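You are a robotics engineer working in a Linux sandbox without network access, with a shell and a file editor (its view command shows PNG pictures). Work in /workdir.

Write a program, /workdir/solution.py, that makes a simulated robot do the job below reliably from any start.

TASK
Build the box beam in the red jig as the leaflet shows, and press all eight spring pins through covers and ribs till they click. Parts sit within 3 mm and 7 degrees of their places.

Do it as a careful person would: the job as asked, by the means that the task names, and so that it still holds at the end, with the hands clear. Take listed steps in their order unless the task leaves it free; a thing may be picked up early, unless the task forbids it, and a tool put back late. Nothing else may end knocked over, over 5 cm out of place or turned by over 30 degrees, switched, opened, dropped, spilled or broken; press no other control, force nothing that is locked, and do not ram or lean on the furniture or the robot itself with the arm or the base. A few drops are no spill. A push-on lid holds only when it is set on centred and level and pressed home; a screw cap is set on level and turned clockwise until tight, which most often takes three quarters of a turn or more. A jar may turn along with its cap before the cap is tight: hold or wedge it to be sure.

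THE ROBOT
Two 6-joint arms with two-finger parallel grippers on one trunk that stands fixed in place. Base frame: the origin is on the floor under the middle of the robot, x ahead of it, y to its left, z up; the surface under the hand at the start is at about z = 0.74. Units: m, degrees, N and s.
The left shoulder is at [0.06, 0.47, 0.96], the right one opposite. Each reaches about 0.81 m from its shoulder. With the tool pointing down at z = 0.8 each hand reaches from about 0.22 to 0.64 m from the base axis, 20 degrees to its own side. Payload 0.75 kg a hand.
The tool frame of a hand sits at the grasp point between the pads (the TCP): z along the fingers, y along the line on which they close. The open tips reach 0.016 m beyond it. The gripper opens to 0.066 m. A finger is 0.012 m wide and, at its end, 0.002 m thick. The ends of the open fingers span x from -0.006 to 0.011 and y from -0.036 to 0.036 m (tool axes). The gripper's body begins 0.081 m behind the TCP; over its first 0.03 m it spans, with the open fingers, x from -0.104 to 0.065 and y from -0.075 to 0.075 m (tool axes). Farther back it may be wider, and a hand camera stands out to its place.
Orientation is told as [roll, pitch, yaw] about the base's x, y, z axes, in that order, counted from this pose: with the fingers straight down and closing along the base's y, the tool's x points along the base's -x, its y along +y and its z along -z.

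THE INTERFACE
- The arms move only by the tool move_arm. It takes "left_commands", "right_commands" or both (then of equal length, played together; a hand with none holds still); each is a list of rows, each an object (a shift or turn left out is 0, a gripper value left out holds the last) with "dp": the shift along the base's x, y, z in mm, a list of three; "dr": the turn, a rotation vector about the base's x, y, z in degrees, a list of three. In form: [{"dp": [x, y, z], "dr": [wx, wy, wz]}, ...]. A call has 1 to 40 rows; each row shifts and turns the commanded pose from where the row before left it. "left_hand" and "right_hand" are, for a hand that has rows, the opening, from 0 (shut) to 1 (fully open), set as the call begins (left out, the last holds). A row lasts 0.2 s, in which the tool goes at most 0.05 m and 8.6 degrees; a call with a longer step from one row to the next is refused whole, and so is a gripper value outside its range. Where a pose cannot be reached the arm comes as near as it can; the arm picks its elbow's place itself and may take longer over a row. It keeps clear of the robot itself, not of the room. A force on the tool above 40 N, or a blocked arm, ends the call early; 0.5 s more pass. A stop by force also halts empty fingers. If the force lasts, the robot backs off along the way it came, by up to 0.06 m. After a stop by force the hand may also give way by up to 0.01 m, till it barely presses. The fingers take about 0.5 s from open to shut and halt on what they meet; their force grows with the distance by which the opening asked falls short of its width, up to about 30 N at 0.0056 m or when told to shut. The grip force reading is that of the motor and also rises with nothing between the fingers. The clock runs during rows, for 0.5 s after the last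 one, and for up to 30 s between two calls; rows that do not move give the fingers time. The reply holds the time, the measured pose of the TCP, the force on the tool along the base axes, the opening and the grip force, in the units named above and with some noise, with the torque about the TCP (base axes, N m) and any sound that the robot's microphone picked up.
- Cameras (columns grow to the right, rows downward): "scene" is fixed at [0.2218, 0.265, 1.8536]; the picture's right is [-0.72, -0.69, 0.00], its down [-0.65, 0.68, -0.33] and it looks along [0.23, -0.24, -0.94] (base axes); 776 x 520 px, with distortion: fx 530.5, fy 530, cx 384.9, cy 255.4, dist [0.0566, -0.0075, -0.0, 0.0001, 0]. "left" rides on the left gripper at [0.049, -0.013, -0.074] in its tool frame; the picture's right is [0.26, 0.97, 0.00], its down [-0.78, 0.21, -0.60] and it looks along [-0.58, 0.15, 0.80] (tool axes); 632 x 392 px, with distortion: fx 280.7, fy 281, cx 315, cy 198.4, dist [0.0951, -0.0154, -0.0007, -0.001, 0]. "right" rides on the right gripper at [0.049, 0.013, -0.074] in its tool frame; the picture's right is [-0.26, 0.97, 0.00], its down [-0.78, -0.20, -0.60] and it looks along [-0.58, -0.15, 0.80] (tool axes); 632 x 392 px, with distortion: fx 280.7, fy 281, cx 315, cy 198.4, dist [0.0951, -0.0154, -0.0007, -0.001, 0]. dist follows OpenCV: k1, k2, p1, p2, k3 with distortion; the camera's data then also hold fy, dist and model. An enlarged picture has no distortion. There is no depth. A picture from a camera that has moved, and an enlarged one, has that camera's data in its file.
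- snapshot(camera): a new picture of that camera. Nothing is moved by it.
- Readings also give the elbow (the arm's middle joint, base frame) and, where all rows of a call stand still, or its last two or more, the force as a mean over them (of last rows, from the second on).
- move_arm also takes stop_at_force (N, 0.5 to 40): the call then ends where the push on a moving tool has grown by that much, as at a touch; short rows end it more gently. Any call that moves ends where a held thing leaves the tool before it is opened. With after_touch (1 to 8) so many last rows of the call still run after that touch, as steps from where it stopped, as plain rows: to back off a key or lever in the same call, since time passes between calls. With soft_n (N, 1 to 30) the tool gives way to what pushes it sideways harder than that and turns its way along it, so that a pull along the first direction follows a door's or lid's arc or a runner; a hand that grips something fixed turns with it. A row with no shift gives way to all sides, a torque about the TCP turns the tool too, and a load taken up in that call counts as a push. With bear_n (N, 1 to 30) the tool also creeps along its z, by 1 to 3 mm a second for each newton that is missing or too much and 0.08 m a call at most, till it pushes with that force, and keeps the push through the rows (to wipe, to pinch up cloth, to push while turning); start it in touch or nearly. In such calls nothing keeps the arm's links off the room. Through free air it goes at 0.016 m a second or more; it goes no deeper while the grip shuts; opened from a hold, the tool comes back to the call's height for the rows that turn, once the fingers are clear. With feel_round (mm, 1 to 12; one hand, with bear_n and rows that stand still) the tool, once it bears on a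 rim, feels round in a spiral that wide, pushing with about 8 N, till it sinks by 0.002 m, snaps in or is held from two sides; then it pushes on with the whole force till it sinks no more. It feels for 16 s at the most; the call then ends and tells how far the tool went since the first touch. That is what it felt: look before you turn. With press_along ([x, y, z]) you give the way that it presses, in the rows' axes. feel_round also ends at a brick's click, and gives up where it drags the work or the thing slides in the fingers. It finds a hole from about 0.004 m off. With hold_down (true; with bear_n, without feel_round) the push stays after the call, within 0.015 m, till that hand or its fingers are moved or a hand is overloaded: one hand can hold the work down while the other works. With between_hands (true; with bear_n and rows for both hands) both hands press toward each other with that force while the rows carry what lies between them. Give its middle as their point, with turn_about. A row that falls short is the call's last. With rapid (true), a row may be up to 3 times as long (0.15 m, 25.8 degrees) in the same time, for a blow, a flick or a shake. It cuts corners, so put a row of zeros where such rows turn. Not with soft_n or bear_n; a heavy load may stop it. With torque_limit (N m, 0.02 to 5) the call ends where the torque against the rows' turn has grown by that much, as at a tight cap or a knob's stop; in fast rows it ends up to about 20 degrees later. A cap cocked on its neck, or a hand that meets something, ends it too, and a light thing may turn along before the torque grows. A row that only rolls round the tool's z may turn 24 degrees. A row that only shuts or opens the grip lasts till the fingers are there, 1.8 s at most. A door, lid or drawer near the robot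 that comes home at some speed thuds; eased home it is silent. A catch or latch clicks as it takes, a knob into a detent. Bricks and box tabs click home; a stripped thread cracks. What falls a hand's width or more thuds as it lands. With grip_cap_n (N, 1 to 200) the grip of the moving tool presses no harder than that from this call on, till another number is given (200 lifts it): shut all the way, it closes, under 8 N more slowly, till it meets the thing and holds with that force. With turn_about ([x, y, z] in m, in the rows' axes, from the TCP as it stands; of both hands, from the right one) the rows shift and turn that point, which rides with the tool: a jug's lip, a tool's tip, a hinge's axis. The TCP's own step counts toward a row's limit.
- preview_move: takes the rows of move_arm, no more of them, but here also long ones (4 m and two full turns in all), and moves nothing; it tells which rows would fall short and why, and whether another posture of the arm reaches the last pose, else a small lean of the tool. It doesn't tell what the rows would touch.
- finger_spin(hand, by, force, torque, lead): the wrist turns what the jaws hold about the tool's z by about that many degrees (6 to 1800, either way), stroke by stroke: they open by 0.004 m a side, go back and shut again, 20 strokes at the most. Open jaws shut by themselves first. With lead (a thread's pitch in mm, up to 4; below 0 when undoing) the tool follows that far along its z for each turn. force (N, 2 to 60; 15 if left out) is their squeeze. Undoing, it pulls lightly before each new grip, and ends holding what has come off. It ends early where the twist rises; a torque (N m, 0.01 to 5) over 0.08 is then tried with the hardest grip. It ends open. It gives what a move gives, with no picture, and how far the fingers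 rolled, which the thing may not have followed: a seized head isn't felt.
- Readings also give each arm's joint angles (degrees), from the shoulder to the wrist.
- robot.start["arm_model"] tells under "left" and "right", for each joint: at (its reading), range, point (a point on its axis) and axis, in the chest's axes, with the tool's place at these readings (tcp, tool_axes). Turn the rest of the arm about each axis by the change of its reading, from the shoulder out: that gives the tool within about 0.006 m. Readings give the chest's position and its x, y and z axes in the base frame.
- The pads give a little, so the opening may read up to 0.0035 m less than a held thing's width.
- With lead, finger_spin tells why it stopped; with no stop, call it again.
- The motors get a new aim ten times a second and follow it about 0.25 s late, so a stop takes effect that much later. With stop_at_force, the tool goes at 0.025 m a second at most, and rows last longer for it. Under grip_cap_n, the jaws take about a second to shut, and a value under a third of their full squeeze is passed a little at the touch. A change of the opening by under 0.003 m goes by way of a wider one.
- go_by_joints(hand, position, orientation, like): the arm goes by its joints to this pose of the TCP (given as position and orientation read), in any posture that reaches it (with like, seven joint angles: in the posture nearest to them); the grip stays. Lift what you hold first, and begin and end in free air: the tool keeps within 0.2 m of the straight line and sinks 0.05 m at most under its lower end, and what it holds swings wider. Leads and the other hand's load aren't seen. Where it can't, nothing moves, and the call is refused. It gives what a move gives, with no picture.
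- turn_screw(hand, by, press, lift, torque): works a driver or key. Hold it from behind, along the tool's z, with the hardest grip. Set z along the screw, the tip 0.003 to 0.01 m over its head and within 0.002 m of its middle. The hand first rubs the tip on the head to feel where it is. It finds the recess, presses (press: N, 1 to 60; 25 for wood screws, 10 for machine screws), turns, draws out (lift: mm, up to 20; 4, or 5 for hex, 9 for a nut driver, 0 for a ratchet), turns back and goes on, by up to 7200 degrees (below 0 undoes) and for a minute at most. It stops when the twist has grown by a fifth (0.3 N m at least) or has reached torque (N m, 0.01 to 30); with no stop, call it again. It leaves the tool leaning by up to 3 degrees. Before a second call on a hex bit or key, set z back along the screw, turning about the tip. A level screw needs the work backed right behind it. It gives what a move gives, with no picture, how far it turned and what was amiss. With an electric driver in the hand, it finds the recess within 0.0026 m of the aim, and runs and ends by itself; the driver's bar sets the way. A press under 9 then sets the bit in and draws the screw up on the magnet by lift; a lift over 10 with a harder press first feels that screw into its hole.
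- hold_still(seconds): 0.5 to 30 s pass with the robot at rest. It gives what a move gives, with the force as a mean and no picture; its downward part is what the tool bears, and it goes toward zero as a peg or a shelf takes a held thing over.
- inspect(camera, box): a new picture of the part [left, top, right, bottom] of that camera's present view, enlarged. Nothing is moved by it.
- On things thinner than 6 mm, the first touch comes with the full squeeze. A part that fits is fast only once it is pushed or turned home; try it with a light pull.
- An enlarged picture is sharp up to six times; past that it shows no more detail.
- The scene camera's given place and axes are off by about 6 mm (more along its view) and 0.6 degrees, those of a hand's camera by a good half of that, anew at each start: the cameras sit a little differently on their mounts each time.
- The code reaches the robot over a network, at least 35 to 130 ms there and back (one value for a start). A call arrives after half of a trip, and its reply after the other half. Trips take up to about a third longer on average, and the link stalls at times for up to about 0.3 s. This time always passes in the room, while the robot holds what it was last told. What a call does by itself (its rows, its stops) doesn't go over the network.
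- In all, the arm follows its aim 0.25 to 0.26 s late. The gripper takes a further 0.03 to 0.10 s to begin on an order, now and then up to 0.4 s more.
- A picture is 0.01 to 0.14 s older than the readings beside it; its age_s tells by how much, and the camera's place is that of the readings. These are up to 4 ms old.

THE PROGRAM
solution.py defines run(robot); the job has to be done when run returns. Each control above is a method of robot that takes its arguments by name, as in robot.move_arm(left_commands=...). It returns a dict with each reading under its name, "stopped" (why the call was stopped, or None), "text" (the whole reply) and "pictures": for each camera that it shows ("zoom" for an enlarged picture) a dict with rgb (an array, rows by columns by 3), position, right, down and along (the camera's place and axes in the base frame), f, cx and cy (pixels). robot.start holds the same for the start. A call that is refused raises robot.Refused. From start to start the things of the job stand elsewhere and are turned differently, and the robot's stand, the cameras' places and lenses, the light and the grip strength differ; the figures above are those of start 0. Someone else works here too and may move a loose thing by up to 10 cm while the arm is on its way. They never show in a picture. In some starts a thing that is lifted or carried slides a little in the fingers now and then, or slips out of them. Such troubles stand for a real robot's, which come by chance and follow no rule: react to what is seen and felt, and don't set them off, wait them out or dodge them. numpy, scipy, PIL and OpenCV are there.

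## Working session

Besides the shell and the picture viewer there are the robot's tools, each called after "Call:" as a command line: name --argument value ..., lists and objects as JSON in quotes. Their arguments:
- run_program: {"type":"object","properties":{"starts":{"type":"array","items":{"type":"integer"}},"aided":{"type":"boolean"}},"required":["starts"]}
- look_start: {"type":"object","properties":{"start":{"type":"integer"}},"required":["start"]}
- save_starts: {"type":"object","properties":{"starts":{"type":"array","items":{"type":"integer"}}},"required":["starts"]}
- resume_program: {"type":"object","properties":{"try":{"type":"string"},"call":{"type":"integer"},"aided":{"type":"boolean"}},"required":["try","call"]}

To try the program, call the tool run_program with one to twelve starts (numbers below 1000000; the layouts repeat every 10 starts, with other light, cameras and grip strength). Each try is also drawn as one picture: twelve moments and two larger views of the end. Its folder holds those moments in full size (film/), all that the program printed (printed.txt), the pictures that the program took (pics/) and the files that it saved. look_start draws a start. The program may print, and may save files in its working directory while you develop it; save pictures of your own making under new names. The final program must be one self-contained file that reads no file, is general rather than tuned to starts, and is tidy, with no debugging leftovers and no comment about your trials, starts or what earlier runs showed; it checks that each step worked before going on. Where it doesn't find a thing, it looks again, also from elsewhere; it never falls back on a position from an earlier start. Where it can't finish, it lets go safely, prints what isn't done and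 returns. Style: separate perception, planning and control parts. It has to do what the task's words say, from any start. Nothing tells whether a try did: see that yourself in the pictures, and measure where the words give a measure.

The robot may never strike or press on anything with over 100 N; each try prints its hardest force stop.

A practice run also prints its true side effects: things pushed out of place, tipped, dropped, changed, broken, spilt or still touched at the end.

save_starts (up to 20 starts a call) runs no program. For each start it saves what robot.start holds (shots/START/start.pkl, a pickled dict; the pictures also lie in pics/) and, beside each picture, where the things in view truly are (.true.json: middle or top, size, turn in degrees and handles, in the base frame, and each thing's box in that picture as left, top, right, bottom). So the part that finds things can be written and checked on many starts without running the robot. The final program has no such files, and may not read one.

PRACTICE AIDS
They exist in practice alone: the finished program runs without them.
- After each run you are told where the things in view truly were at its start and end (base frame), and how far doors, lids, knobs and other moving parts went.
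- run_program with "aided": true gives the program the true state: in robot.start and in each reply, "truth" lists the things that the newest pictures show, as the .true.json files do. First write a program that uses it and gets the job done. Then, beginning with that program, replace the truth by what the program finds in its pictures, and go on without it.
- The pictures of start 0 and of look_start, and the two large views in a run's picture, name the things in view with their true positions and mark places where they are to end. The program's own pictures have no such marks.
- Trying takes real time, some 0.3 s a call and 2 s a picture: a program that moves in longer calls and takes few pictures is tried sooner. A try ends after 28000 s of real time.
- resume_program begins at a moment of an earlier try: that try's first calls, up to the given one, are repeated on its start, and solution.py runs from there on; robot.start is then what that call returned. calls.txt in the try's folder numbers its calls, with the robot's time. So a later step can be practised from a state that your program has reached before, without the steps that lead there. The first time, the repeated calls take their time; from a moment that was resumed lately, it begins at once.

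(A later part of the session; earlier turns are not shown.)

```bash
cd /workdir; sed -n 420,600p src/e_planning.py; cat src/d_kinematics.py
```

```text
    Its cost includes that of taking the part afterwards.
    """

    def __init__(self, cost, side, approach, way, outcome):
        self.cost, self.side, self.approach, self.way, self.outcome = cost, side, approach, way, outcome


def pushed(kind, at, room, contact, way):
    """Where a part slides if a fingertip that touches it at a point goes a level way; None if it would jam."""
    inertia = (np.ptp(kind.shape.corners(), axis=0) ** 2).sum() / 16
    contact = carry(inverse(at), contact)
    for step in [way / 6] * 6:
        middle = kind.middle(at)
        lever = (carry(at, contact) - middle) * [1, 1, 0]
        slide = (inertia * step + lever * (lever @ step)) / (inertia + lever @ lever)
        at = pose(middle + slide, turn(np.degrees(np.cross(lever, slide) / inertia))) @ shifted(at, -middle)
    asides = [0 * way] + [length * about_z(angle) @ unit(way) for length in (3, 7) for angle in (0, 45, -45, 90, -90)]
    return next((shifted(at, aside) for aside in asides if room.clearance(kind.shape, shifted(at, aside), 1) > -0.5), None)


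def pushing_tools(model, contact):
    """Poses of the shut hand in which its fingertips are over a point, and as low as that point."""
    away = contact - model.linkage.shoulder
    rotations = np.array([about_z(np.degrees(np.arctan2(away[1], away[0])) + swing) @ about_y(-tilt) @ POINTING_DOWN @ about_z(roll)
                          for tilt in (0, 12, 22, 30, 37, 43, 49, 55) for swing in range(-60, 61, 15) if tilt or not swing
                          for roll in range(-150, 151, 30)])
    tips = hand_shape(0, model.side).solids[0][:4] @ rotations.transpose(0, 2, 1)
    return np.array([pose(contact - [*tip.mean(0)[:2], tip[:, 2].min()], rotation) for tip, rotation in zip(tips, rotations)])


def push_start(model, kind, at, room, contact, way):
    """The best pose of the shut hand beside a point of a part from which it can go that way, and its cost."""
    hand, own, tools = hand_shape(0, model.side), Room([(kind.shape, at)]), pushing_tools(model, contact)
    costs = sum(model.strain(model.joints(pose(by) @ tools)) for by in (-8 * unit(way), way, HOVER * Z)) / 3
    costs[(tools[:, 2, :3] @ hand.corners().T).min(1) + tools[:, 2, 3] < TABLE] = np.inf
    choices = [(np.inf, 0, None)]
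    for k in [k for k in np.argsort(costs + np.arange(len(tools)) / 400)[:90] if costs[k] < 9]:
        starts = (shifted(tools[k], -back * unit(way)) for back in (4, 6, 9, 13, 18))
        start = next((start for start in starts if all(own.clearance(hand, shifted(start, rise * Z), 2) > 1.2 for rise in (0, 8, 20))), None)
        least = 0 if start is None else 4
        for by in (0 * Z, 8 * Z, 20 * Z, way / 2, way, way + 8 * Z):
            least = min(least, room.clearance(hand, shifted(start, by), 4)) if least > 0.5 else 0
        if least > 0.5:
            choices.append((costs[k] / 2 + (4 - least) ** 2 / 4, k, start))
            if least > 3 or len(choices) > 8:
                break
    cost, _, start = min(choices)
    return cost, start


def freeing_push(models, kind, at, room, table_edge, tried=0):
    """A push that leaves a part where it can be taken well. After some have been tried, others are chosen."""
    corners = carry(at, kind.shape.corners())
    outline = np.insert(cv2.convexHull(corners[:, :2].astype(np.float32))[:, 0], 2, corners[:, 2].min(), axis=1)
    contacts, options, pushes = [], [], []
    for a, b in zip(outline, np.roll(outline, -1, 0)):
        for contact in np.linspace(a, b, int(np.linalg.norm(b - a) / 10) + 3)[1:-1]:
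            if all(np.linalg.norm(contact - other) > 0.12 * np.ptp(outline, axis=0).max() for other, _ in contacts):
                contacts.append((contact, unit(np.cross(Z, b - a))))
    for (contact, inward), swing in itertools.product(contacts, (0, 25, -25, 45, -45)):
        outcomes = []
        for length in (12, 22, 35, 55):
            way = length * about_z(swing) @ inward
            outcome = pushed(kind, at, room, contact, way)
            if outcome is None or abs(gap(at, outcome)[5]) > 65 or kind.middle(outcome)[0] < table_edge + 40:
                break
            sources = takings(models, kind, outcome, room, twisted=False)
            ease = min(min((source.cost + source.own).min() for source in sources), 14)
            outcomes.append((ease - room.clearance(kind.shape, outcome, 20) / 4 + length / 30 + abs(swing) / 40, length, way, outcome))
        options += [(score, len(options), contact, way, outcome) for score, _, way, outcome in sorted(outcomes)[:1]]
    for _, _, contact, way, outcome in sorted(options):
        for model, height in itertools.product(models, (1.5, 6)[:1 + (np.ptp(corners[:, 2]) > 10)]):
            cost, start = push_start(model, kind, at, room, contact + height * Z, way)
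            if start is not None:
                cost += min(taking_cost(models, kind, outcome, room, 14), 14)
                pushes.append(Push(cost, model.side, inverse(at) @ start, way + 4 * unit(way), outcome))
                break
        if len(pushes) >= 8 + tried or sum(push.cost < 3 for push in pushes) > tried:
            break
    return sorted(pushes, key=lambda push: push.cost)[tried % len(pushes)] if pushes else None


def free_table(room, nearest):
    """Places on the near part of the table, from that x on, and how far each lies from the things round it."""
    places = np.array([(x, y) for x in np.arange(nearest, 520, 22) for y in range(-396, 397, 22)])
    free = np.full(len(places), 200.0)
    for shape, _, _, corners in room.things:
        if shape is not PLATFORM:
            outline = cv2.convexHull(corners[:, :2].astype(np.float32))
            free = np.minimum(free, [-cv2.pointPolygonTest(outline, tuple(place), True) for place in places])
    return places, free


def table_spots(kind, room, table_edge):
    """Poses in which a part can be set down on free table, and a cost for being near other things."""
    radius = np.linalg.norm(carry(kind.rests[0], kind.shape.corners())[:, :2], axis=1).max()
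    places, free = free_table(room, table_edge + radius + 15)
    costs = (np.maximum(radius + 45 - free, 0) / 30) ** 2 + (places[:, 0] < table_edge + radius + 30) * 0.2
    chosen = []
    for k in np.argsort(costs + np.abs(places[:, 1]) / 300):
        if free[k] > 0.7 * radius + 12 and all(np.linalg.norm(places[k] - places[j]) > 30 for j in chosen):
            chosen.append(k)
    spots = [(level_pose((*places[k], TABLE), yaw) @ kind.rests[0], costs[k], free[k] > radius + 10)
             for k in chosen[:36] for yaw in range(0, 360 // len(kind.twins), 18)]
    spots = [(at, cost) for at, cost, roomy in spots if roomy or room.clearance(kind.shape, at, 10) >= 10]
    return [at for at, _ in spots], np.array([cost for _, cost in spots])


def dropping_tool(model, room, table_edge):
    """The hand pointing down, with its fingertips just over the freest part of the table that it reaches with ease."""
    places, free = free_table(room, table_edge + 60)
    tools = np.array([pose((*place, TABLE + 17), POINTING_DOWN) for place in places])
    strain = model.strain(model.joints(pose(50 * Z) @ tools))
    return tools[np.argmin(strain - np.minimum(free, places[:, 0] - table_edge - 30).clip(None, 90) / 10)]


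def stands_in_hole(at, home):
    return np.linalg.norm((at - home)[:2, 3]) < 3 and at[2, 3] - home[2, 3] < 11 and angle_between(at[:3, 2], Z) < 12


class Goal:
    """A part's place in the beam: the poses that fill it, and how far above them the part first meets the rest."""

    def __init__(self, kind, in_channel, rise):
        self.kind, self.in_channel, self.rise = kind, in_channel, rise

    def filled(self, channel):
        return self.kind.shape, channel @ self.in_channel

    def poses(self, channel):
        turns = [level_pose((0, 0, 0), yaw) for yaw in range(0, 360, 12)] if self.kind is PIN else self.kind.twins
        return [channel @ self.in_channel @ twin for twin in turns]


class Planner:
    """Finds the first carry of the cheapest way that takes a part to its goal.

    If other goals come first, the part is laid ready for the time when their parts are in the room too.
    """

    def __init__(self, models, goal, earlier_goals, channel, shapes, table_edge):
        self.models, self.goal, self.kind, self.table_edge = models, goal, goal.kind, table_edge
        self.room, self.later_room = Room(shapes), Room(shapes + [other.filled(channel) for other in earlier_goals])
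        self.poses, self.due = goal.poses(channel), not earlier_goals
        self.ends = [self.end(model, GRASPS[self.kind]) for model in models]

    def end(self, model, grasps, held=False):
        return Reach(model, self.kind, grasps, self.poses, self.later_room, (4,), self.goal.rise + 12, held=held)

    def from_table(self, at, failures):
        sources = takings(self.models, self.kind, at, self.room, failures)
        moves = [direct_move(source, self.end(source.model, source.grasps)) for source in sources * self.due]
        return self.best(sources, list(filter(None, moves)))

    def from_hand(self, model, grasp):
        source = Reach(model, self.kind, [grasp], self.poses[:1], self.room, (4,), held=True)
        source.cost[:], source.openings[0, 0] = 0, None
        move = self.due and direct_move(source, self.end(model, [grasp], held=True))
        return move if move and move.cost < 8 else self.best([source], [move] if move else [])

    def best(self, sources, moves):
        """The best of these moves, and of those that lead to the goal by way of the table or of the other hand."""
        def limit():
            return min([move.rank() for move in moves], default=60)

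        sources = [source for source in sources if np.isfinite(source.easiest()[1])]
        if sources and self.kind is not BAFFLE and limit() > 0.3:
            poses, costs = table_spots(self.kind, self.later_room, self.table_edge)
            takes = [(Reach(end.model, self.kind, end.grasps, poses, self.later_room, (20,)), end)
                     for end in self.ends if poses and np.isfinite(end.cost).any()]
            for source in sources * bool(takes):
                put = Reach(source.model, self.kind, source.grasps, poses, self.room, (20,), held=source.held)
                for take, end in takes:
                    moves += filter(None, [staged_move(source, put, take, end, costs, limit())])
        if self.kind in (RIB, BAFFLE, COVER) and limit() > (0.3 if self.kind is BAFFLE else 6):
            poses, costs = meeting_spots(self.kind)
            for source, end in itertools.product(sources, self.ends):
                if end.model is not source.model:
                    give, take = (Reach(reach.model, self.kind, reach.grasps, poses, Room([]), (20,), 0) for reach in (source, end))
                    moves += filter(None, [handed_move(source, give, take, end, costs, limit())])
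        return min(moves, key=Move.rank, default=None)

# ======================================================================================
# PLANNING: the arms' kinematics
# ======================================================================================

USED_JOINTS = [0, 1, 3, 4, 5, 6]
SHOULDER_STRENGTH = 8.6  # N m: against more than this a shoulder may hold and sink, but not rise


def about_y(degrees):
    c, s = np.cos(np.radians(degrees)), np.sin(np.radians(degrees))
    return np.array([[c, 0, s], [0, 1, 0], [-s, 0, c]])


def about_z(degrees):
    c, s = np.cos(np.radians(degrees)), np.sin(np.radians(degrees))
    return np.array([[c, -s, 0], [s, c, 0], [0, 0, 1]])


def read_pose(reply, side):
    rotation = Rotation.from_euler("xyz", reply[f"{side}_orientation"], degrees=True).as_matrix()
    return pose(1000 * np.array(reply[f"{side}_position"]), rotation @ POINTING_DOWN)


class Linkage:
    """An arm as its readings describe it: waist, shoulder, elbow and a wrist of three joints."""

    def __init__(self, model, chest):
        points = 1000 * (np.array(model["point"]) + chest)
        self.shoulder, self.sense = points[1], model["axis"][0][2]
        upper = points[3] - points[1]
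        self.upper, self.fore = np.linalg.norm(upper), np.linalg.norm(points[5] - points[3])
        self.hand = np.linalg.norm(1000 * (np.array(model["tcp"]) + chest) - points[5])
        self.crook = np.degrees(np.arctan2(upper @ np.cross(model["axis"][1], Z), upper[2])) - model["at"][1]
        self.limits = np.array(model["range"])[USED_JOINTS] + np.outer([2, 0.4, 2, 2, 2, 2], [1, -1])
        self.limits[2, 0] = self.crook + 6

    def chain(self, q):
        """The tool's pose, and a point on each joint's axis with that axis."""
        waist = about_z(self.sense * q[0])
        elbow = self.shoulder + self.upper * waist @ about_y(q[1] + self.crook)[:, 2]
        forearm = waist @ about_y(q[1] + q[2]) @ about_z(self.sense * q[3])
        wrist = elbow + self.fore * forearm[:, 2]
        tool = forearm @ about_y(q[4]) @ about_z(self.sense * q[5])
        points = np.array([self.shoulder, self.shoulder, elbow, wrist, wrist, wrist])
        axes = np.array([self.sense * Z, waist[:, 1], waist[:, 1],
                         self.sense * forearm[:, 2], forearm[:, 1], self.sense * tool[:, 2]])
        return pose(wrist + self.hand * tool[:, 2], tool), points, axes

    def tool(self, q):
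        return self.chain(q)[0]

    def jacobian(self, q):
        """The tool's nudge for one degree of each joint."""
        tool, points, axes = self.chain(q)
        return np.vstack([np.cross(axes, tool[:3, 3] - points).T * (np.pi / 180), axes.T])

    def solve(self, tools):
        """Joint angles for tool poses, with the elbow up and the wrist bent down; out of reach, at full stretch."""
        reach = tools[..., :3, 3] - self.hand * tools[..., :3, 2] - self.shoulder
        cosine = ((reach ** 2).sum(-1) - self.upper ** 2 - self.fore ** 2) / (2 * self.upper * self.fore)
        bend, bearing = np.arccos(np.clip(cosine, -1, 1)), np.arctan2(reach[..., 1], reach[..., 0])
        lean = (np.arctan2(np.hypot(reach[..., 0], reach[..., 1]), reach[..., 2])
                - np.arctan2(self.fore * np.sin(bend), self.upper + self.fore * np.cos(bend)))
        cb, sb, cp, sp = (f(a)[..., None] for a in (bearing, lean + bend) for f in (np.cos, np.sin))
        out = cb * tools[..., 0, :3] + sb * tools[..., 1, :3]
        across = cb * tools[..., 1, :3] - sb * tools[..., 0, :3]
        under, along = cp * out - sp * tools[..., 2, :3], sp * out + cp * tools[..., 2, :3]
        q = np.degrees(np.stack([self.sense * bearing, lean, bend, self.sense * np.arctan2(across[..., 2], under[..., 2]),
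                                 np.arccos(np.clip(along[..., 2], -1, 1)),
                                 self.sense * np.arctan2(along[..., 1], -along[..., 0])], -1))
        return q + [0, -self.crook, self.crook, 0, 0, 0]

    def blend(self, q, tool):
        """Joint angles from their coarse readings and the finer reading of the tool's pose."""
        weights = 1 / np.array([0.1, 0.1, 0.1, 0.05, 0.05, 0.05])
        rows = np.vstack([self.jacobian(q) * weights[:, None], np.eye(6) / 0.1])
        return q + np.linalg.lstsq(rows, np.r_[gap(self.tool(q), tool) * weights, np.zeros(6)], rcond=None)[0]

    def loads(self, q, payload):
        """Roughly the torque about each joint (N m) of the arm's own weight and of a payload (N)."""
        tool, points, axes = self.chain(q)
        lumps = [(5.1, points[2], 1), (3.2, points[3], 2), (4.5, (points[3] + tool[:3, 3]) / 2, 5),
                 (payload, carry(tool, 12 * Z), 5)]
        return sum(weight * (np.cross(at - points, -Z) * axes).sum(1) * (np.arange(6) <= last)
                   for weight, at, last in lumps) / 1000


class ArmModel:
    """An arm as it truly stands: its joints' zero points are off, and so is its camera's place beside the fingers."""

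    ERRORS = [1.5, 1.0, 1.0, 3.0, 2.0, 3.0, 2.0, 2.0, 2.0, 0.4, 0.4, 0.4]

    def __init__(self, start, side):
        self.side = side
        self.linkage = Linkage(start["arm_model"][side], start["chest position"])
        self.told_fingers = inverse(told_camera(start["pictures"][side])) @ read_pose(start, side)
        self.fingers = self.told_fingers
        self.errors = np.zeros(12)

    def tool(self, q, errors=None):
        errors = self.errors if errors is None else errors
        return self.linkage.tool(q + errors[:6]) @ nudged(np.eye(4), errors[6:])

    def camera(self, q, errors=None):
        return self.tool(q, errors) @ inverse(self.fingers)

    def joints(self, tools, near=None):
        q = self.linkage.solve(tools @ inverse(nudged(np.eye(4), self.errors[6:]))) - self.errors[:6]
        q[..., 5] = (q[..., 5] + 180) % 360 - 180
        if near is not None:
            q[..., 5] += 360 * np.round((near[5] - q[..., 5]) / 360)
        return q

    def outward(self, tool):
        return unit((tool[:3, 3] - self.linkage.hand * tool[:3, 2] - self.linkage.shoulder) * [1, 1, 0])

    def spare_shoulder(self, start, path, payload):
        """The path, bent outward wherever an overloaded shoulder would have to rise: there the elbow does the lifting."""
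        spared = [start]
        for q in path:
            tool = self.tool(q)
            if self.linkage.loads(spared[-1], payload)[1] > SHOULDER_STRENGTH:
                while q[1] < spared[-1][1] - 0.1 and q[2] > self.linkage.crook + 15:
                    tool = shifted(tool, 0.5 * self.outward(tool))
                    q = self.joints(tool, q)
            spared.append(q)
        return spared[1:]

    def strain(self, q):
        """A cost for postures near full stretch, near a straight wrist or near a joint's end; infinite past them."""
        bend, wrist = q[..., 2] - self.linkage.crook, q[..., 4]
        cost = (np.maximum(50 - bend, 0) / 18) ** 2 + (np.maximum(42 - wrist, 0) / 16) ** 2
        cost += (np.maximum(np.abs(q[..., 5]) - 155, 0) / 8) ** 2 + (np.maximum(np.abs(q[..., 3]) - 70, 0) / 30) ** 2
        room = np.minimum(q - self.linkage.limits[:, 0], self.linkage.limits[:, 1] - q)
        cost += np.maximum(4 - room[..., 1], 0) ** 2 / 6
        inside = (room > [2, 0.2, 2, 2, 2, 2]).all(-1)
        return np.where(inside & (bend > 17) & (wrist > 13) & (np.abs(q[..., 3]) < 120), cost, np.inf)


class Calibration:
    """Finds both arms' errors and the jig's pose from the hand cameras' sightings of the jig and of the fingers."""

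    def __init__(self, models, jig):
        self.models, self.sightings, self.finger_fits = models, [], {model: [] for model in models}
        self.prior = np.r_[np.zeros(24), jig[:2, 3], yaw_of(jig)]
        self.prior_doubt = np.r_[ArmModel.ERRORS, ArmModel.ERRORS, 15, 15, 1.0]
        self.terms, self.spread = self.prior.copy(), np.diag(self.prior_doubt ** 2)

    def jig(self, terms=None):
        x, y, yaw = (self.terms if terms is None else terms)[24:]
        return level_pose((x, y, TABLE), yaw)

    def _misfit(self, model, q, seen):
        """How far a pose seen from the camera is off the jig's, and how that changes with the terms."""
        first = 12 * self.models.index(model)

        def misfit(terms):
            return gap(self.jig(terms), model.camera(q, terms[first:first + 12]) @ seen)

        now = misfit(self.terms)
        return now, np.column_stack([(misfit(self.terms + step) - now) / 0.01 for step in 0.01 * np.eye(27)])

    def expected_doubt(self, model, q):
        change = self._misfit(model, q, inverse(model.camera(q)) @ self.jig())[1]
        return change @ self.spread @ change.T + doubt(1.0, 0.3)

    def see_fingers(self, model, fit):
        """Takes a fit of the fingers, made in the camera's own frame."""
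        fits = self.finger_fits[model]
        fits.append(fit)
        weights = [np.linalg.inv(f.spread + doubt(0.1, 0.05)) for f in fits]
        pull = sum(weight @ gap(model.told_fingers, f.at) for weight, f in zip(weights, fits))
        model.fingers = nudged(model.told_fingers, np.linalg.solve(sum(weights), pull))

    def see_jig(self, model, q, seen, spread):
        """Takes the jig's pose in the camera's frame, and solves for all terms anew; odd sightings count for less."""
        self.sightings.append((model, q, seen, np.linalg.inv(spread + doubt(0.35, 0.12))))
        for round_ in range(5):
            normal = np.diag(self.prior_doubt ** -2.0)
            pull = normal @ (self.prior - self.terms)
            for *sighting, weight in self.sightings:
                misfit, change = self._misfit(*sighting)
                weight = weight / (1 + (misfit @ weight @ misfit / 40) * (round_ > 1))
                normal += change.T @ weight @ change
                pull -= change.T @ weight @ misfit
            self.spread = np.linalg.inv(normal)
            self.terms = self.terms + self.spread @ pull
        for model, errors in zip(self.models, self.terms[:24].reshape(2, 12)):
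            model.errors = errors
```

```bash
cd /workdir; cat src/h_skills.py
```

```text
# ======================================================================================
# CONTROL: handling the parts
# ======================================================================================

FINGERTIPS = np.array([2.5, 0, 16])
PIN_PROBES = [np.zeros(3)] + [radius * about_z(angle)[:, 0] for radius, angles in
                              ((2.2, (0, 180, 60, 240, 120, 300)), (3.8, (30, 210, 90, 270, 150, 330))) for angle in angles]


class Hands:
    """Picks parts up, passes them on, sets them down and builds them in. A step that fails raises a Setback."""

    def __init__(self, bench):
        self.bench = bench

    def visit(self, thing, side, approach, opening):
        """Brings a hand near a part that lies about, and takes a close look. Gives the arm and how far the part was off."""
        bench, arm, before = self.bench, self.bench.summon(side), thing.at
        lookout = stand_off(arm.model, shifted(thing.at @ approach, 10 * Z), arm.carried(opening), bench.room())
        arm.travel(lookout, bench.room(), opening)
        view = arm.look()
        for stand in bench.of(PIN_STAND):
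            if Room([(stand.kind.shape, stand.at)]).clearance(thing.kind.shape, thing.at, 25) < 25:
                bench.recognise(view, stand)
        if not bench.recognise(view, thing):
            thing.state = "lost"
            bench.refuted.append((thing.kind, thing.at))
            raise Setback(f"the {thing.kind.name} is not where it was")
        thing.sighted = True
        return arm, gap(before, thing.at)

    def reach_down(self, arm, tool, opening, thing):
        """Brings the fingers down beside a part. If the table stops one, the hand bears on it and sinks as they shut."""
        landing = (hand_on_table(opening, arm.side, tool)[1] - tool)[2, 3]
        arm.glide(shifted(tool, HOVER * Z), shifted(tool, (landing + 11) * Z), opening=opening)
        arm.lower(tool, FINGERTIPS, (landing + 4, 0), landing + 3, f"the fingers don't get down beside the {thing.kind.name}")

    def pick_up(self, thing, move):
        """Takes a part. Leaves it if a close look shows that the planned grasp won't do."""
        arm, surprise = self.visit(thing, move.side, move.approach, move.opening)
        if np.linalg.norm(surprise[3:]) > 30 or not move.still_fits(arm.model, thing.kind, thing.at, self.bench.room(thing)):
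            return
        tool = thing.at @ move.approach
        self.reach_down(arm, tool, move.opening, thing)
        self.close_on(arm, thing, move.grasp)
        arm.glide(shifted(arm.tool, HOVER * Z))
        self.check_hold(arm, arm.look())

    def push(self, thing, push):
        """Slides a part over the table with the shut fingers."""
        known, (arm, surprise) = thing.sighted, self.visit(thing, push.side, push.approach, 40)
        if np.linalg.norm(surprise) > (6 if known else 1):
            return
        tool, thing.pushes = thing.at @ push.approach, thing.pushes + 1
        self.reach_down(arm, tool, 0, thing)
        arm.glide(shifted(tool, push.way), free=False)
        arm.step_to(shifted(tool, push.way), FINGERTIPS, 0, free=False)
        arm.glide(shifted(arm.tool, HOVER * Z - 4 * unit(push.way)), free=False)
        thing.at, thing.failures = push.outcome, 0
        self.bench.survey()

    def close_on(self, arm, thing, grasp):
        """Shuts the fingers on a part, which turns and shifts it to lie square between them.

        They shut gently at first on a pin, which a hard pinch in the wrong place would shoot away.
        """
        opening, in_hand = arm.opening, inverse(arm.tool) @ thing.at
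        if thing.kind is PIN:
            arm.grip(0, grip_cap_n=5)
            arm.grip(0)
        if thing.kind is not PIN or grasp.matches(arm.width - 1):
            arm.grip(0, grip_cap_n=200)
        width = arm.width
        if not grasp.matches(width):
            arm.grip(opening, grip_cap_n=200)
            raise Setback(f"the fingers shut to {width:.0f} mm on the {thing.kind.name}")
        closing, pinched = in_hand[:3, :3] @ grasp.tool[:3, 1], carry(in_hand, grasp.point)
        square = turn(unit(np.cross(closing, Y)) * angle_between(closing, Y))
        thing.in_hand = pose(pinched * [1, 0, 1], square) @ shifted(in_hand, -pinched)
        arm.load, thing.state, thing.grasp = thing, "held", grasp

    def check_hold(self, arm, view):
        """Sees how the part sits in the fingers now; tells how far it has slid or swung."""
        thing = arm.load
        spreads = [thing.slip_doubt(arm.tool, *slip) for slip in ((0.6, 0.8, 0.6), (3, 6, 2), (8, 25, 4))]
        screens = [(other.kind.shape, other.at) for other in self.bench.of(None, "set")]
        fit = likeliest_fit([view], thing.kind, arm.tool @ thing.in_hand, spreads, screens)
        if not (fit.shows(thing.kind) and arm.holds_something()):
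            raise Setback(f"the {thing.kind.name} is not seen in the fingers")
        slide = gap(arm.tool @ thing.in_hand, fit.at)
        thing.at, thing.in_hand = fit.at, inverse(arm.tool) @ fit.at
        return max(np.linalg.norm(slide[:3]), np.linalg.norm(slide[3:]))

    def let_go(self, arm, state):
        """Opens the fingers as far as there is room, and lifts the hand off the part."""
        thing, room = arm.load, self.bench.room()
        thing.at, thing.state, arm.load = arm.tool @ thing.in_hand, state, None
        openings = [min(thing.grasp.width + spare, FULL_OPENING) for spare in SPARES + (4,)]
        roomy = [opening for opening in openings if all(
            room.clearance(hand_shape(opening, arm.side), shifted(arm.tool, rise * Z), 2) > 1.5 for rise in (0, 10, 24))]
        arm.grip((roomy + openings[-1:])[0])
        self.withdraw(arm)

    def withdraw(self, arm):
        above = raised(arm.model, shifted(arm.tool, HOVER * Z), np.zeros((1, 3)), 0)
        arm.glide(above, stand_off(arm.model, above, arm.carried(), self.bench.room(), 25))

    def set_down(self, arm, destination):
        """Puts the held part on the table. Keeps it if it turns out to have slipped far."""
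        thing = arm.load
        arm.travel(shifted(destination @ inverse(thing.in_hand), HOVER * Z), self.bench.room())
        if self.check_hold(arm, arm.look()) > 5:
            return
        tool, point = destination @ inverse(thing.in_hand), thing.kind.middle(thing.in_hand)
        arm.glide(shifted(tool, 22 * Z), shifted(tool, 9 * Z))
        arm.step_to(tool, point, 3)
        arm.step_to(tool, point, -1, free=False)
        self.let_go(arm, "loose")
        thing.at = shifted(destination, (thing.kind.middle(thing.at) - thing.kind.middle(destination)) * [1, 1, 0])
        thing.failures = 0

    def discard(self, arm):
        """Lowers a part onto free table, however it sits in the fingers, and lets it go."""
        tool = dropping_tool(arm.model, self.bench.room(), self.bench.table_edge)
        arm.travel(shifted(tool, 75 * Z), self.bench.room())
        for height in range(66, 0, -7):
            arm.step_to(tool, FINGERTIPS, height, free=False)
            if arm.height(tool, FINGERTIPS) > height + 3.5:
                break
        self.let_go(arm, "lost")

    def back_off(self, arm):
        """After a setback: lifts the hand clear, and sees whether it still holds its part."""
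        if arm.load and not arm.holds_something():
            arm.load.at, arm.load.state, arm.load = arm.tool @ arm.load.in_hand, "lost", None
        arm.glide(raised(arm.model, arm.tool, np.zeros((1, 3)), arm.tool[2, 3] + 45), free=False)
        if arm.load:
            try:
                self.check_hold(arm, arm.look())
            except Setback:
                self.discard(arm)

    def hand_over(self, giver, move):
        """Holds the part out; the other hand looks at it, comes along its fingers and takes it."""
        bench, thing, taker = self.bench, giver.load, self.bench.other(giver)
        giver.travel(move.destination @ inverse(thing.in_hand), bench.room())
        self.check_hold(giver, giver.look())
        tool, opening = thing.at @ move.taker.approach, min(thing.grasp.width + 16, FULL_OPENING)
        taker.travel(shifted(tool, -90 * tool[:3, 2]), bench.room_for(taker), move.taker.opening)
        try:
            taker.glide(shifted(tool, -45 * tool[:3, 2]))
            fit = fit_shape([taker.look()], thing.kind.shape, thing.at, doubt(3, 1), [(fingers_shape(giver.width), giver.tool)])
            if fit.support < 0.35:
                raise Setback(f"the {taker.side} hand doesn't see the {thing.kind.name} that is held out")
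            thing.at, tool = fit.at, fit.at @ move.taker.approach
            taker.glide(shifted(tool, -25 * tool[:3, 2]), tool)
            taker.nudge(taker.miss(tool, 16 * Z))
            self.close_on(taker, thing, move.taker.grasp)
            giver.load = None
            giver.grip(opening)
        finally:
            idle = taker if giver.load else giver
            idle.glide(shifted(idle.tool, -90 * idle.tool[:3, 2]))
            bench.park(idle)
        self.check_hold(taker, taker.look())

    def look_across(self, holder, destination):
        """The other hand looks at a part that is held over its place, from a side that the holder's camera lacks.

        Gives the pose to aim at, which makes up for what the holder's camera has got wrong.
        """
        bench, thing, other = self.bench, holder.load, self.bench.other(holder)
        tool = best_view(other.model, thing.kind.middle(thing.at), (240, 300, 380), bench.room_for(other),
                         lambda sight: 5 * (1 - abs(sight @ holder.tool[:3, 1])))
        if tool is None:
            return destination
        other.travel(tool, bench.room_for(other), FULL_OPENING)
        holder.take(other.reply)
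        thing.at = holder.tool @ thing.in_hand
        view = bench.true_up(other.look(), destination)
        close = other.look(view.box_round(thing.kind.shape, thing.at, 3))
        close.camera = view.camera
        bench.park(other)
        slip, sight = thing.slip_doubt(holder.tool, 4, 8, 1.0), np.r_[unit(thing.at[:3, 3] - close.camera[:3, 3]), 0, 0, 0]
        spread = slip + doubt(0.6, 0.3) + 9 * np.outer(sight, sight)
        fit = fit_shape([close], thing.kind.shape, thing.at, spread, [(fingers_shape(holder.width), holder.tool)])
        if not fit.shows(thing.kind):
            return destination
        return destination @ inverse(nudged(thing.at, slip @ np.linalg.solve(spread, gap(thing.at, fit.at)))) @ thing.at

    def aim_at(self, arm, aim, leeway=4.0):
        """Looks at the held part and at the beam; gives a pose in the beam as this arm has to aim at it."""
        view = arm.look()
        if self.check_hold(arm, view) > leeway:
            raise Setback(f"the {arm.load.kind.name} has slid in the fingers")
        return self.bench.seen_place(view, aim)

    def build_in(self, arm, goal, destination):
        """Puts the held part in its place. Keeps it if it turns out to have slipped far."""
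        bench, thing = self.bench, arm.load
        above = shifted(destination @ inverse(thing.in_hand), (goal.rise + 10) * Z)
        arm.travel(stand_off(arm.model, above, arm.carried(), bench.room(), 25), bench.room())
        view = arm.look()
        if self.check_hold(arm, view) > 5:
            return
        place, aim, arm.sounds = bench.seen_place(view, destination), destination, []
        if thing.kind is BAFFLE or thing.kind is not CHANNEL and thing.failures % 2:
            aim = self.look_across(arm, destination)
        {COVER: self.slip_in, PIN: self.plug_in}.get(thing.kind, self.lower_in)(arm, goal, place @ inverse(destination) @ aim, aim)
        self.let_go(arm, "perched")
        self.check_set(arm, thing, destination)

    def lower_in(self, arm, goal, place, aim):
        """Lowers a channel, rib or baffle between its guides, which take it the last bit of the way."""
        thing = arm.load
        arm.line_up(place @ inverse(thing.in_hand), thing.in_hand[:3, 3], goal.rise + 3, 3.0 if thing.kind is CHANNEL else 1.0)
        tool, foot = self.aim_at(arm, aim) @ inverse(thing.in_hand), thing.in_hand[:3, 3]
        for height, leeway in ((13, 4), (10, 4), (0, 11.5)) if thing.kind is CHANNEL else ((36, 3.5), (19, 4), (7, 3.5), (0, 8)):
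            if arm.height(tool, foot) > height + 1:
                arm.step_to(tool, foot, height, free=False)
            for force in (5, 8, 11):
                if arm.height(tool, foot) > height + leeway:
                    arm.press(force)
                    self.aim_at(arm, aim)
                    tool = shifted(tool, -arm.miss(tool, foot) * [1, 1, 0])
            if arm.height(tool, foot) > height + leeway:
                raise Setback(f"the {thing.kind.name} is held up, {arm.height(tool, foot):.0f} mm short")

    def slip_in(self, arm, goal, place, aim):
        """A cover has no lead-in. It goes in askew and leans on the middle baffle, then on the near wall."""
        thing = arm.load
        inward = unit(aim[:3, 0] * [1, 1, 0]) * np.sign((self.bench.of(JIG)[0].at - aim)[:3, 3] @ aim[:3, 0])
        near = unit(aim[:3, 1] * [1, 1, 0]) * -np.sign(aim[0, 1])

        def askew(along, aside, pitch, roll):
            step = np.r_[along * inward + aside * near, np.cross(Z, pitch * inward + roll * near)]
            return nudged(place, step) @ inverse(thing.in_hand)

        arm.line_up(askew(-3, -2, 5, 6), thing.in_hand[:3, 3], 41, 1.5)
        place, foot = self.aim_at(arm, aim), thing.in_hand[:3, 3]
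        arm.lower(askew(-3, -2, 5, 6), foot, (34, 28), 3, "the cover doesn't get past the middle baffle")
        arm.lower(askew(0.8, -2, 5, 6), foot, (26, 18), 3, "the cover doesn't get past the end baffle")
        arm.glide(shifted(askew(0, -2, 0, 6), 13 * Z), free=False)
        place, foot = self.aim_at(arm, aim), thing.in_hand[:3, 3]
        arm.lower(askew(0, -2, 0, 6), foot, (10, 6), 2, "the cover doesn't get past the near wall")
        arm.lower(askew(0, 4, 0, 6), foot, (4.5, 2.5), 3, "the cover doesn't get down on the ribs")

    def plug_in(self, arm, goal, place, aim):
        """Probes for the hole with the pin's tip, then presses the pin in."""
        thing, surface = arm.load, goal.rise
        for offset in PIN_PROBES[:7 + 6 * (thing.failures > 1)]:
            arm.line_up(shifted(place, offset) @ inverse(thing.in_hand), thing.in_hand[:3, 3], goal.rise + 4, 0.8)
            place = self.aim_at(arm, aim)
            probe, tip = shifted(place, offset) @ inverse(thing.in_hand), thing.in_hand[:3, 3]
            arm.step_to(probe, tip, goal.rise + 1)
            arm.step_to(probe, tip, goal.rise - 3, free=False)
            arm.press(4)
            surface = max(surface, arm.height(probe, tip))
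            if arm.height(probe, tip) < surface - 2.7:
                self.aim_at(arm, aim)
                return self.press_in(arm, probe, tip, (8, 11, 14, 17))
        raise Setback("the pin doesn't find its hole")

    def press_in(self, arm, home, point, forces):
        """Bears down on a pin ever harder, till it snaps or a point of the tool has passed its place in the home pose."""
        begin = arm.miss(home, point)
        for force in forces:
            if "snap" in arm.sounds or arm.height(home, point) < -2:
                break
            if np.linalg.norm((arm.miss(home, point) - begin)[:2]) > 4:
                raise Setback("the pin slides aside")
            arm.press(force)
        arm.press(0)

    def press_home(self, thing, destination):
        """Pinches the plunger of a pin that stands in its hole, and bears down on its collar."""
        bench = self.bench
        move = pressing_move([arm.model for arm in bench.arms], destination, bench.room(thing))
        if move is None:
            raise Setback("no hand gets at the standing pin")
        arm, standing = bench.summon(move.side), thing.at[2, 3] - destination[2, 3]
        above = shifted(destination @ move.approach, (standing + 10) * Z)
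        arm.travel(stand_off(arm.model, above, arm.carried(move.opening), bench.room(), 25), bench.room(), move.opening)
        home, point = bench.seen_place(arm.look(), destination) @ move.approach, carry(inverse(move.approach), move.grasp.point)
        arm.line_up(home, point, standing + 10, 1.2)
        arm.lower(home, point, (standing + 5, standing + 1.5), 3, "the fingers don't get down beside the plunger")
        arm.sounds = []
        arm.grip(0)
        try:
            self.press_in(arm, home, point, (8, 11, 14, 17, 20, 24))
        finally:
            arm.grip(move.opening)
        self.withdraw(arm)
        self.check_set(arm, thing, destination)

    def check_set(self, arm, thing, destination):
        """Looks from two sides, or three if in doubt, whether a part that was let go sits in its place."""
        bench, kind = self.bench, thing.kind
        snapped = kind is PIN and "snap" in arm.sounds
        views = [] if snapped else [bench.true_up(arm.look(), destination)]
        for _ in range(0 if snapped else 2):
            view = bench.look_at(kind.middle(destination), 45, views)
            views += [bench.true_up(view, destination)] if view else []
            fit = likeliest_fit(views, kind, destination, [doubt(0.6, 0.8), doubt(3, 5), doubt(8, 15)], bench.shapes(thing))
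            if fit.shows(kind) and kind.agree(fit.at, destination):
                break
        if snapped or fit.shows(kind) and kind.agree(fit.at, destination):
            thing.at, thing.state = fit.at if kind is CHANNEL else destination, "set"
        elif fit.shows(kind):
            thing.at = fit.at
            raise Setback(f"the {kind.name} isn't home")
        else:
            thing.state = "lost"
            raise Setback(f"the {kind.name} is not seen in its place")
```

```bash
cd /workdir; cat src/g_cell.py src/i_job.py
```

```text
# ======================================================================================
# CONTROL: what is known of the table, and how the robot looks for it
# ======================================================================================

SURVEYED = np.array([200, -680]), np.array([900, 680])
SEARCHED = [np.array([x, side * y, TABLE]) for side in (-1, 1) for x, y in ((400, 110), (650, 110), (720, 350), (560, 520), (400, 350))]


class Thing:
    """A thing on the bench. It is loose on the table, held, set in the beam, perched on the beam, fixed, or lost."""

    def __init__(self, kind, at, state="loose"):
        self.kind, self.at, self.state = kind, at, state
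        self.in_hand, self.grasp, self.failures, self.pushes, self.sighted = None, None, 0, 0, False

    def lies(self):
        return self.state not in ("held", "lost")

    def held_grasp(self):
        return Grasp(inverse(self.in_hand), self.grasp.point, self.grasp.width, 0, self.grasp.fine)

    def slip_doubt(self, tool, slide, swing, side):
        """Doubt about a held part, which may slide and swing between the pads, but only a little across them."""
        lever = -(tool @ self.in_hand)[:3, :3] @ self.grasp.point
        return doubt((slide, side / 3 + 0.1, slide), (side, swing, side), tool, lever)


class Bench:
    """The two arms, the cameras, and the things that they have found."""

    def __init__(self, robot):
        self.robot = robot
        self.arms = [Arm(robot, "left"), Arm(robot, "right")]
        self.things, self.table_edge, self.refuted = [], 290.0, []
        self.scene = View(robot.start["pictures"]["scene"])

    def of(self, kind, *states):
        """The things of a kind, or of any if it is None, that are in one of the states, or in any if none is named."""
        return [thing for thing in self.things if kind in (None, thing.kind) and thing.state in (states or (thing.state,))]

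    def shapes(self, *left_out):
        return [(thing.kind.shape, thing.at) for thing in self.things if thing not in left_out and thing.lies()]

    def obstacles(self, *left_out):
        return self.shapes(*left_out) + [(PLATFORM, np.eye(4))]

    def room(self, *left_out):
        return Room(self.obstacles(*left_out))

    def other(self, arm):
        return self.arms[arm is self.arms[0]]

    def room_for(self, arm):
        other = self.other(arm)
        return Room(self.obstacles() + [(shape, other.tool @ at) for shape, at in other.carried()])

    def park(self, *arms):
        for arm in arms:
            arm.park(self.room_for(arm))

    def summon(self, side):
        """The arm of that side, once the other is out of its way."""
        arm = self.arms[side == "right"]
        self.park(self.other(arm))
        return arm

    def look_at(self, target, slope, earlier_views=()):
        """A hand's picture of a place from about that many degrees above the table, and from a new side if it can be."""
        sights = [unit(target - view.camera[:3, 3]) for view in earlier_views]

        def dislike(sight):
            return ((90 - angle_between(sight, -Z) - slope) / 20) ** 2 + sum(max(4 - angle_between(sight, s) / 10, 0) for s in sights)

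        for arm in sorted(self.arms, key=lambda arm: np.linalg.norm(target - arm.linkage.shoulder) + 250 * arm.parked):
            tool = best_view(arm.model, target, (170, 230, 310), self.room(), dislike)
            if tool is not None:
                self.summon(arm.side).travel(tool, self.room(), FULL_OPENING)
                return arm.look()
        return None

    def recognise(self, view, thing):
        """Takes the pose of a thing that lies about from a hand's picture; tells whether it was there."""
        kind, screens = thing.kind, self.shapes(thing)
        guesses = [thing.at]
        if thing.state == "perched":
            fit = likeliest_fit([view], kind, thing.at, [doubt(1, 1.5), doubt(3, 6)], screens)
        else:
            if kind is PIN:
                guesses.append(lay_pin(view.camera[:3, 3], thing.at @ pose((0, 0, 51), turn(180 * X)), screens))
            elif kind is RIB:
                guesses.append(nudged(thing.at, np.r_[0, 0, 0, 180 * Z]))
            fit = max((fit_shape([view], kind.shape, guess, resting_doubt(kind, guess, 4, 7), screens) for guess in guesses),
                      key=lambda fit: fit.merit)
        if fit.shows(kind):
            thing.at = kind.tidy(fit.at)
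        return fit.shows(kind)

    def seen_place(self, view, place):
        """Where a pose in the beam lies for this picture's arm, going by the jig and by what is built."""
        marks = [thing for thing in self.of(JIG) + self.of(None, "set") if thing.kind is not PIN]
        screens = [(thing.kind.shape, thing.at) for thing in self.of(None, "held", "loose", "perched") + self.of(PIN, "set")]
        beam = joined([(thing.kind.shape, inverse(place) @ thing.at) for thing in marks])
        fit = fit_shape([view], beam, place, doubt(1.5, 0.3), screens)
        return fit.at if fit.shows(JIG) else place

    def true_up(self, view, place):
        """The view, with its camera moved so that the beam round that place is seen where it is."""
        view.camera = place @ inverse(self.seen_place(view, place)) @ view.camera
        return view

    def scene_views(self, low, high):
        """Enlarged pictures of the scene camera that cover a patch of the table."""
        grid = np.stack(np.meshgrid(*(np.arange(a, b, 20.0) for a, b in zip(low, high)), [TABLE]), -1).reshape(-1, 3)
        pixels = self.scene.project(grid)
        pixels = pixels[self.scene.shows(pixels)]
        distance = np.linalg.norm(np.median(grid, axis=0) - self.scene.camera[:3, 3])
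        size = self.scene.size * min(0.8 * self.scene.f / distance, 1.0)
        views = []
        while len(pixels):
            corner = np.clip(pixels[pixels[:, 0].argmin()] - 20, 0, None)
            corner[1] = pixels[pixels[:, 0] < corner[0] + size[0] - 20, 1].min() - 20
            corner = np.clip(corner, 0, self.scene.size - size)
            box = np.r_[corner, corner + size].astype(int).tolist()
            views.append(View(self.robot.inspect(camera="scene", box=box)["pictures"]["zoom"], self.scene.camera))
            inner = np.where(corner > 0, corner + 8, -1), np.where(corner + size < self.scene.size - 1, corner + size - 8, 1e4)
            pixels = pixels[~((pixels > inner[0]) & (pixels < inner[1])).all(1)]
        return views

    def calibrate(self, jig):
        """Each hand looks at the jig and at its own fingers from several sides. Gives the jig's true pose."""
        calibration = Calibration([arm.model for arm in self.arms], jig)
        for arm in self.arms:
            outward = 1 if arm.side == "left" else -1
            for tilt, swing, roll, opening in ((5, 0, 0, 66), (25, -40, -60, 50), (35, 0, -140, 66),
                                               (45, 25, 120, 36), (20, 45, 70, 66), (30, -35, 160, 50)):
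                target = calibration.jig()[:3, 3] + 50 * outward * Y
                tool = viewpoint(arm.model, target, 230, tilt, outward * swing, outward * roll)
                arm.travel(tool, self.room(), opening)
                view = arm.look()
                camera, view.camera, view.screens = view.camera, np.eye(4), []
                fit = fit_shape([view], fingers_shape(arm.width), arm.model.told_fingers, doubt(4.5, 0.35))
                if fit.support > 0.5:
                    calibration.see_fingers(arm.model, fit)
                view.camera, view.screens = arm.model.camera(arm.q), [(fingers_shape(arm.width), arm.tool)]
                fit = fit_shape([view], JIG.shape, calibration.jig(), calibration.expected_doubt(arm.model, arm.q), tries=10)
                if fit.support > 0.5:
                    calibration.see_jig(arm.model, arm.q, inverse(view.camera) @ fit.at, fit.spread)
            self.park(arm)
        return calibration.jig()

    def take_stock(self):
        """Finds the jig, calibrates arms and scene camera on it, and finds everything else."""
        self.park(*self.arms)
        views = self.scene_views(*SURVEYED)
        top = top_view(views, *SURVEYED, 0.8)
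        masks = colour_masks(top)
        self.add_leaflet(top, masks)
        fits = find_resting(top, masks["red"] & ~self.covered(top), JIG)
        if not fits:
            raise Setback("the jig is not to be seen")
        seen = fit_shape([top], JIG.shape, fits[0].at, doubt((8, 8, 12), (0.1, 0.1, 1))).at
        jig = self.calibrate(fits[0].at)
        self.scene.camera = shifted(self.scene.camera, (TABLE - seen[2, 3]) * Z)
        self.scene.camera = jig @ inverse(level_pose((*seen[:2, 3], TABLE), yaw_of(seen))) @ self.scene.camera
        for view in views:
            view.camera = self.scene.camera
        self.things = []
        self.first_survey(top_view(views, *SURVEYED, 0.8), jig)
        self.search()

    def add_leaflet(self, top, masks):
        leaflet = find_leaflet(top, masks)
        if leaflet is not None:
            self.things.append(Thing(LEAFLET, leaflet, "fixed"))

    def covered(self, view, *kinds):
        """The pixels that known things of these kinds take up; with none named, all but the jig, which others may lie on."""
        taken = np.zeros(view.seen.shape, bool)
        for thing in self.things:
            if (thing.kind in kinds if kinds else thing.kind is not JIG) and thing.lies():
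                rim = 1 if thing.state == "loose" else 7
                taken |= cv2.dilate(silhouette(view, thing.kind.shape, thing.at), np.ones((rim, rim))) > 0
        return taken

    def first_survey(self, top, jig):
        masks = colour_masks(top)
        self.table_edge = find_table_edge(top)
        self.add_leaflet(top, masks)
        self.things.append(Thing(JIG, jig, "fixed"))
        for fit in find_resting(top, masks["white"] & ~self.covered(top), PIN_STAND)[:1]:
            self.things.append(Thing(PIN_STAND, fit.at, "fixed"))
        for fit in find_resting(top, masks["plain"] & ~self.covered(top), FULL_RACK)[:1]:
            self.things += [Thing(RACK, fit.at, "fixed")] + [Thing(BAFFLE, fit.at @ slot) for slot in RACK_SLOTS]
        for kind in (CHANNEL, RIB, BAFFLE, COVER, PIN):
            self.things += [Thing(kind, np.eye(4), "lost") for _ in range(kind.count - len(self.of(kind)))]
        self.find_lost(top, masks)

    def find_lost(self, view, masks, refuted=()):
        """Gives the lost things the places at which the picture shows things of their kind, but for refuted ones."""
        for kind in (CHANNEL, RIB, BAFFLE, COVER, PIN):
            for rests in (kind.rests[:1], kind.rests[1:]):
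                if not (rests and self.of(kind, "lost")):
                    continue
                mask = masks[kind.colour] & ~(self.covered(view, LEAFLET, PIN) if kind is PIN else self.covered(view))
                for fit in find_resting(view, mask, kind, rests, self.shapes()):
                    lost = self.of(kind, "lost")
                    taken = [at for other, at in refuted if other is kind] + [thing.at for thing in self.of(kind) if thing.lies()]
                    if lost and fit.merit > (0.38 if kind is PIN else 0.52) and not any(kind.overlap(fit.at, at) for at in taken):
                        thing = min(lost, key=lambda thing: np.linalg.norm(kind.middle(thing.at) - kind.middle(fit.at)))
                        thing.at, thing.state, thing.sighted = kind.tidy(fit.at), "loose", False

    def survey(self):
        """Finds the loose things anew, but for the baffles, which stand nearly edge-on to the scene camera."""
        self.park(*self.arms)
        top = top_view(self.scene_views(*SURVEYED), *SURVEYED, 0.8)
        for thing in self.of(None, "loose"):
            if thing.kind is not BAFFLE:
                thing.state = "lost"
        self.find_lost(top, colour_masks(top), self.refuted)
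        self.search()

    def search(self):
        """Looks for the lost things with the hands' cameras: where they were last seen, then all over the table."""
        traces = [thing.kind.middle(thing.at) for thing in self.of(None, "lost") if thing.at[2, 3] > TABLE - 10]
        for place in traces + SEARCHED:
            if not self.of(None, "lost"):
                return
            view = self.look_at(np.r_[place[:2], TABLE], 70)
            if view is None:
                continue
            for thing in self.of(BAFFLE, "lost"):
                if thing.at[2, 3] < TABLE + 10 and self.recognise(view, thing):
                    thing.state = "loose"
            top = top_view([view], place[:2] - 200, place[:2] + 200, 0.8)
            top.screens = view.screens
            top.seen &= cv2.dilate(silhouette(top, *view.screens[0]), np.ones((15, 15))) == 0
            self.find_lost(top, colour_masks(top))


# ======================================================================================
# THE JOB
# ======================================================================================

GOALS = ([Goal(CHANNEL, np.eye(4), 13)]
         + [Goal(RIB, level_pose((x, 0, 2), yaw), 44) for x, yaw in ((33, 0), (95, 180), (-33, 180), (-95, 0))]
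         + [Goal(BAFFLE, pose((x, 0, 2)), 44) for x in (128, 0, -128)]
         + [Goal(COVER, pose((x, 0, 40)), 28) for x in (64, -64)]
         + [Goal(PIN, pose((half * x, y, 30.3)), 11.7) for half in (1, -1) for y in (-16.5, 16.5) for x in (94, 34)])
STEPS_PER_GOAL, SETBACKS_PER_GOAL = 70, 14
EASY_TAKING, HARD_TAKING = 5.0, 9.0


class Job:
    """Fills the goals in the leaflet's order. Each step is chosen afresh from what is known of the bench."""

    def __init__(self, robot):
        self.bench = Bench(robot)
        self.hands, self.models = Hands(self.bench), [arm.model for arm in self.bench.arms]
        self.at_hand = None

    def open_goals(self):
        return GOALS[len(self.bench.of(None, "set")):]

    def channel(self):
        """The channel's pose in the jig, which leaves it a little play."""
        seat = shifted(self.bench.of(JIG)[0].at, 10 * Z)
        for placed in self.bench.of(CHANNEL, "set"):
            at = max((placed.at @ twin for twin in CHANNEL.twins), key=lambda at: at[:3, 0] @ seat[:3, 0])
            return nudged(seat, np.clip(gap(seat, at), -CHANNEL_PLAY, CHANNEL_PLAY))
        return seat

    def goals_before(self, thing):
        return list(itertools.takewhile(lambda goal: goal.kind is not thing.kind, self.open_goals()))

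    def planner(self, thing):
        earlier = self.goals_before(thing)
        return Planner(self.models, self.open_goals()[len(earlier)], earlier, self.channel(),
                       self.bench.obstacles(thing), self.bench.table_edge)

    def must_move(self, thing):
        """Whether a part whose turn hasn't come is in the way, or would be hard to get at once the beam has grown."""
        bench, channel = self.bench, self.channel()
        shape, at = self.open_goals()[0].filled(channel)
        if thing.state == "perched" or Room([(thing.kind.shape, thing.at)]).clearance(shape, at, 2) < 2:
            return True
        built = [(other.kind.shape, other.at) for other in bench.of(None, "fixed", "set")]
        later = Room(built + [goal.filled(channel) for goal in self.goals_before(thing)])
        if thing.kind is BAFFLE or thing.failures + thing.pushes > 5:
            return False
        cost = taking_cost(self.models, thing.kind, thing.at, later, HARD_TAKING)
        return cost > HARD_TAKING or cost > EASY_TAKING and taking_cost(self.models, thing.kind, thing.at, bench.room(thing), cost) < cost - 2

    def take(self, things):
        """Picks up the easiest of these parts; if that is hard or has failed, it is pushed free. False if neither can be done."""
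        moves = [(self.planner(thing).from_table(thing.at, thing.failures), thing) for thing in things]
        moves.sort(key=lambda pair: pair[0].rank() + 2 * pair[1].failures if pair[0] else 99 + pair[1].failures)
        for move, thing in moves:
            self.at_hand = thing
            cost = move.taking_cost if move and thing.failures % 4 < 3 else np.inf
            push = cost > EASY_TAKING and thing.state == "loose" and freeing_push(
                self.models, thing.kind, thing.at, self.bench.room(thing), self.bench.table_edge,
                thing.failures % 3 + max(thing.pushes - 2, 0))
            if push and push.cost + 2 < cost:
                self.hands.push(thing, push)
            elif move:
                self.hands.pick_up(thing, move)
            if push or move:
                return True
        return False

    def deliver(self, arm):
        """Takes a held part to its goal, to the other hand, or to a better place on the table."""
        thing = self.at_hand = arm.load
        planner = self.planner(thing)
        move = planner.from_hand(arm.model, thing.held_grasp())
        if move is None:
            self.hands.discard(arm)
            self.bench.survey()
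        elif move.final:
            self.hands.build_in(arm, planner.goal, move.destination)
        elif move.taker:
            self.hands.hand_over(arm, move)
        else:
            self.hands.set_down(arm, move.destination)

    def advance(self):
        """Takes the next step toward the first open goal."""
        bench, goal = self.bench, self.open_goals()[0]
        home = goal.poses(self.channel())[0]
        for arm in bench.arms:
            if arm.load:
                return self.deliver(arm)
        for thing in bench.of(PIN, "perched"):
            if goal.kind is PIN and stands_in_hole(thing.at, home) and thing.failures % 4 < 3:
                self.at_hand = thing
                return self.hands.press_home(thing, home)
        for thing in bench.of(None, "perched", "loose"):
            if thing.kind is not goal.kind and self.must_move(thing) and self.take([thing]):
                return
        things = bench.of(goal.kind, "perched") or bench.of(goal.kind, "loose")
        if not things:
            raise Setback(f"no {goal.kind.name} is to be seen")
        if not self.take(things):
            raise Setback(f"no hand gets at the {goal.kind.name}")

    def recover(self):
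        """After a setback: gets the hands clear, and looks over the table again unless a part is still held."""
        if self.at_hand:
            self.at_hand.failures += 1
        for arm in self.bench.arms:
            if not arm.parked:
                self.hands.back_off(arm)
        if not self.bench.of(None, "held"):
            self.bench.survey()

    def fill(self, goal):
        """Works at a goal; tells whether it got filled."""
        step, setbacks = self.advance, 0
        for _ in range(STEPS_PER_GOAL):
            try:
                step()
                step = self.advance
            except (Setback, ValueError, cv2.error) as setback:
                print(setback)
                step, setbacks = self.recover, setbacks + 1
            if goal not in self.open_goals() or setbacks > SETBACKS_PER_GOAL:
                break
        return goal not in self.open_goals()

    def leave(self):
        """Lays down whatever is held, and takes the hands away."""
        for arm in self.bench.arms:
            if arm.load:
                self.hands.back_off(arm)
            if arm.load:
                self.hands.discard(arm)
        self.bench.park(*self.bench.arms)


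def run(robot):
    job = Job(robot)
    try:
        job.bench.take_stock()
        for goal in GOALS:
            if not job.fill(goal):
                break
        job.leave()
    except Setback as setback:
        print(setback)
    missing = [goal.kind.name for goal in job.open_goals()]
    print("Not done: " + ", ".join(missing) if missing else "The beam is built and all eight pins are home.")
```

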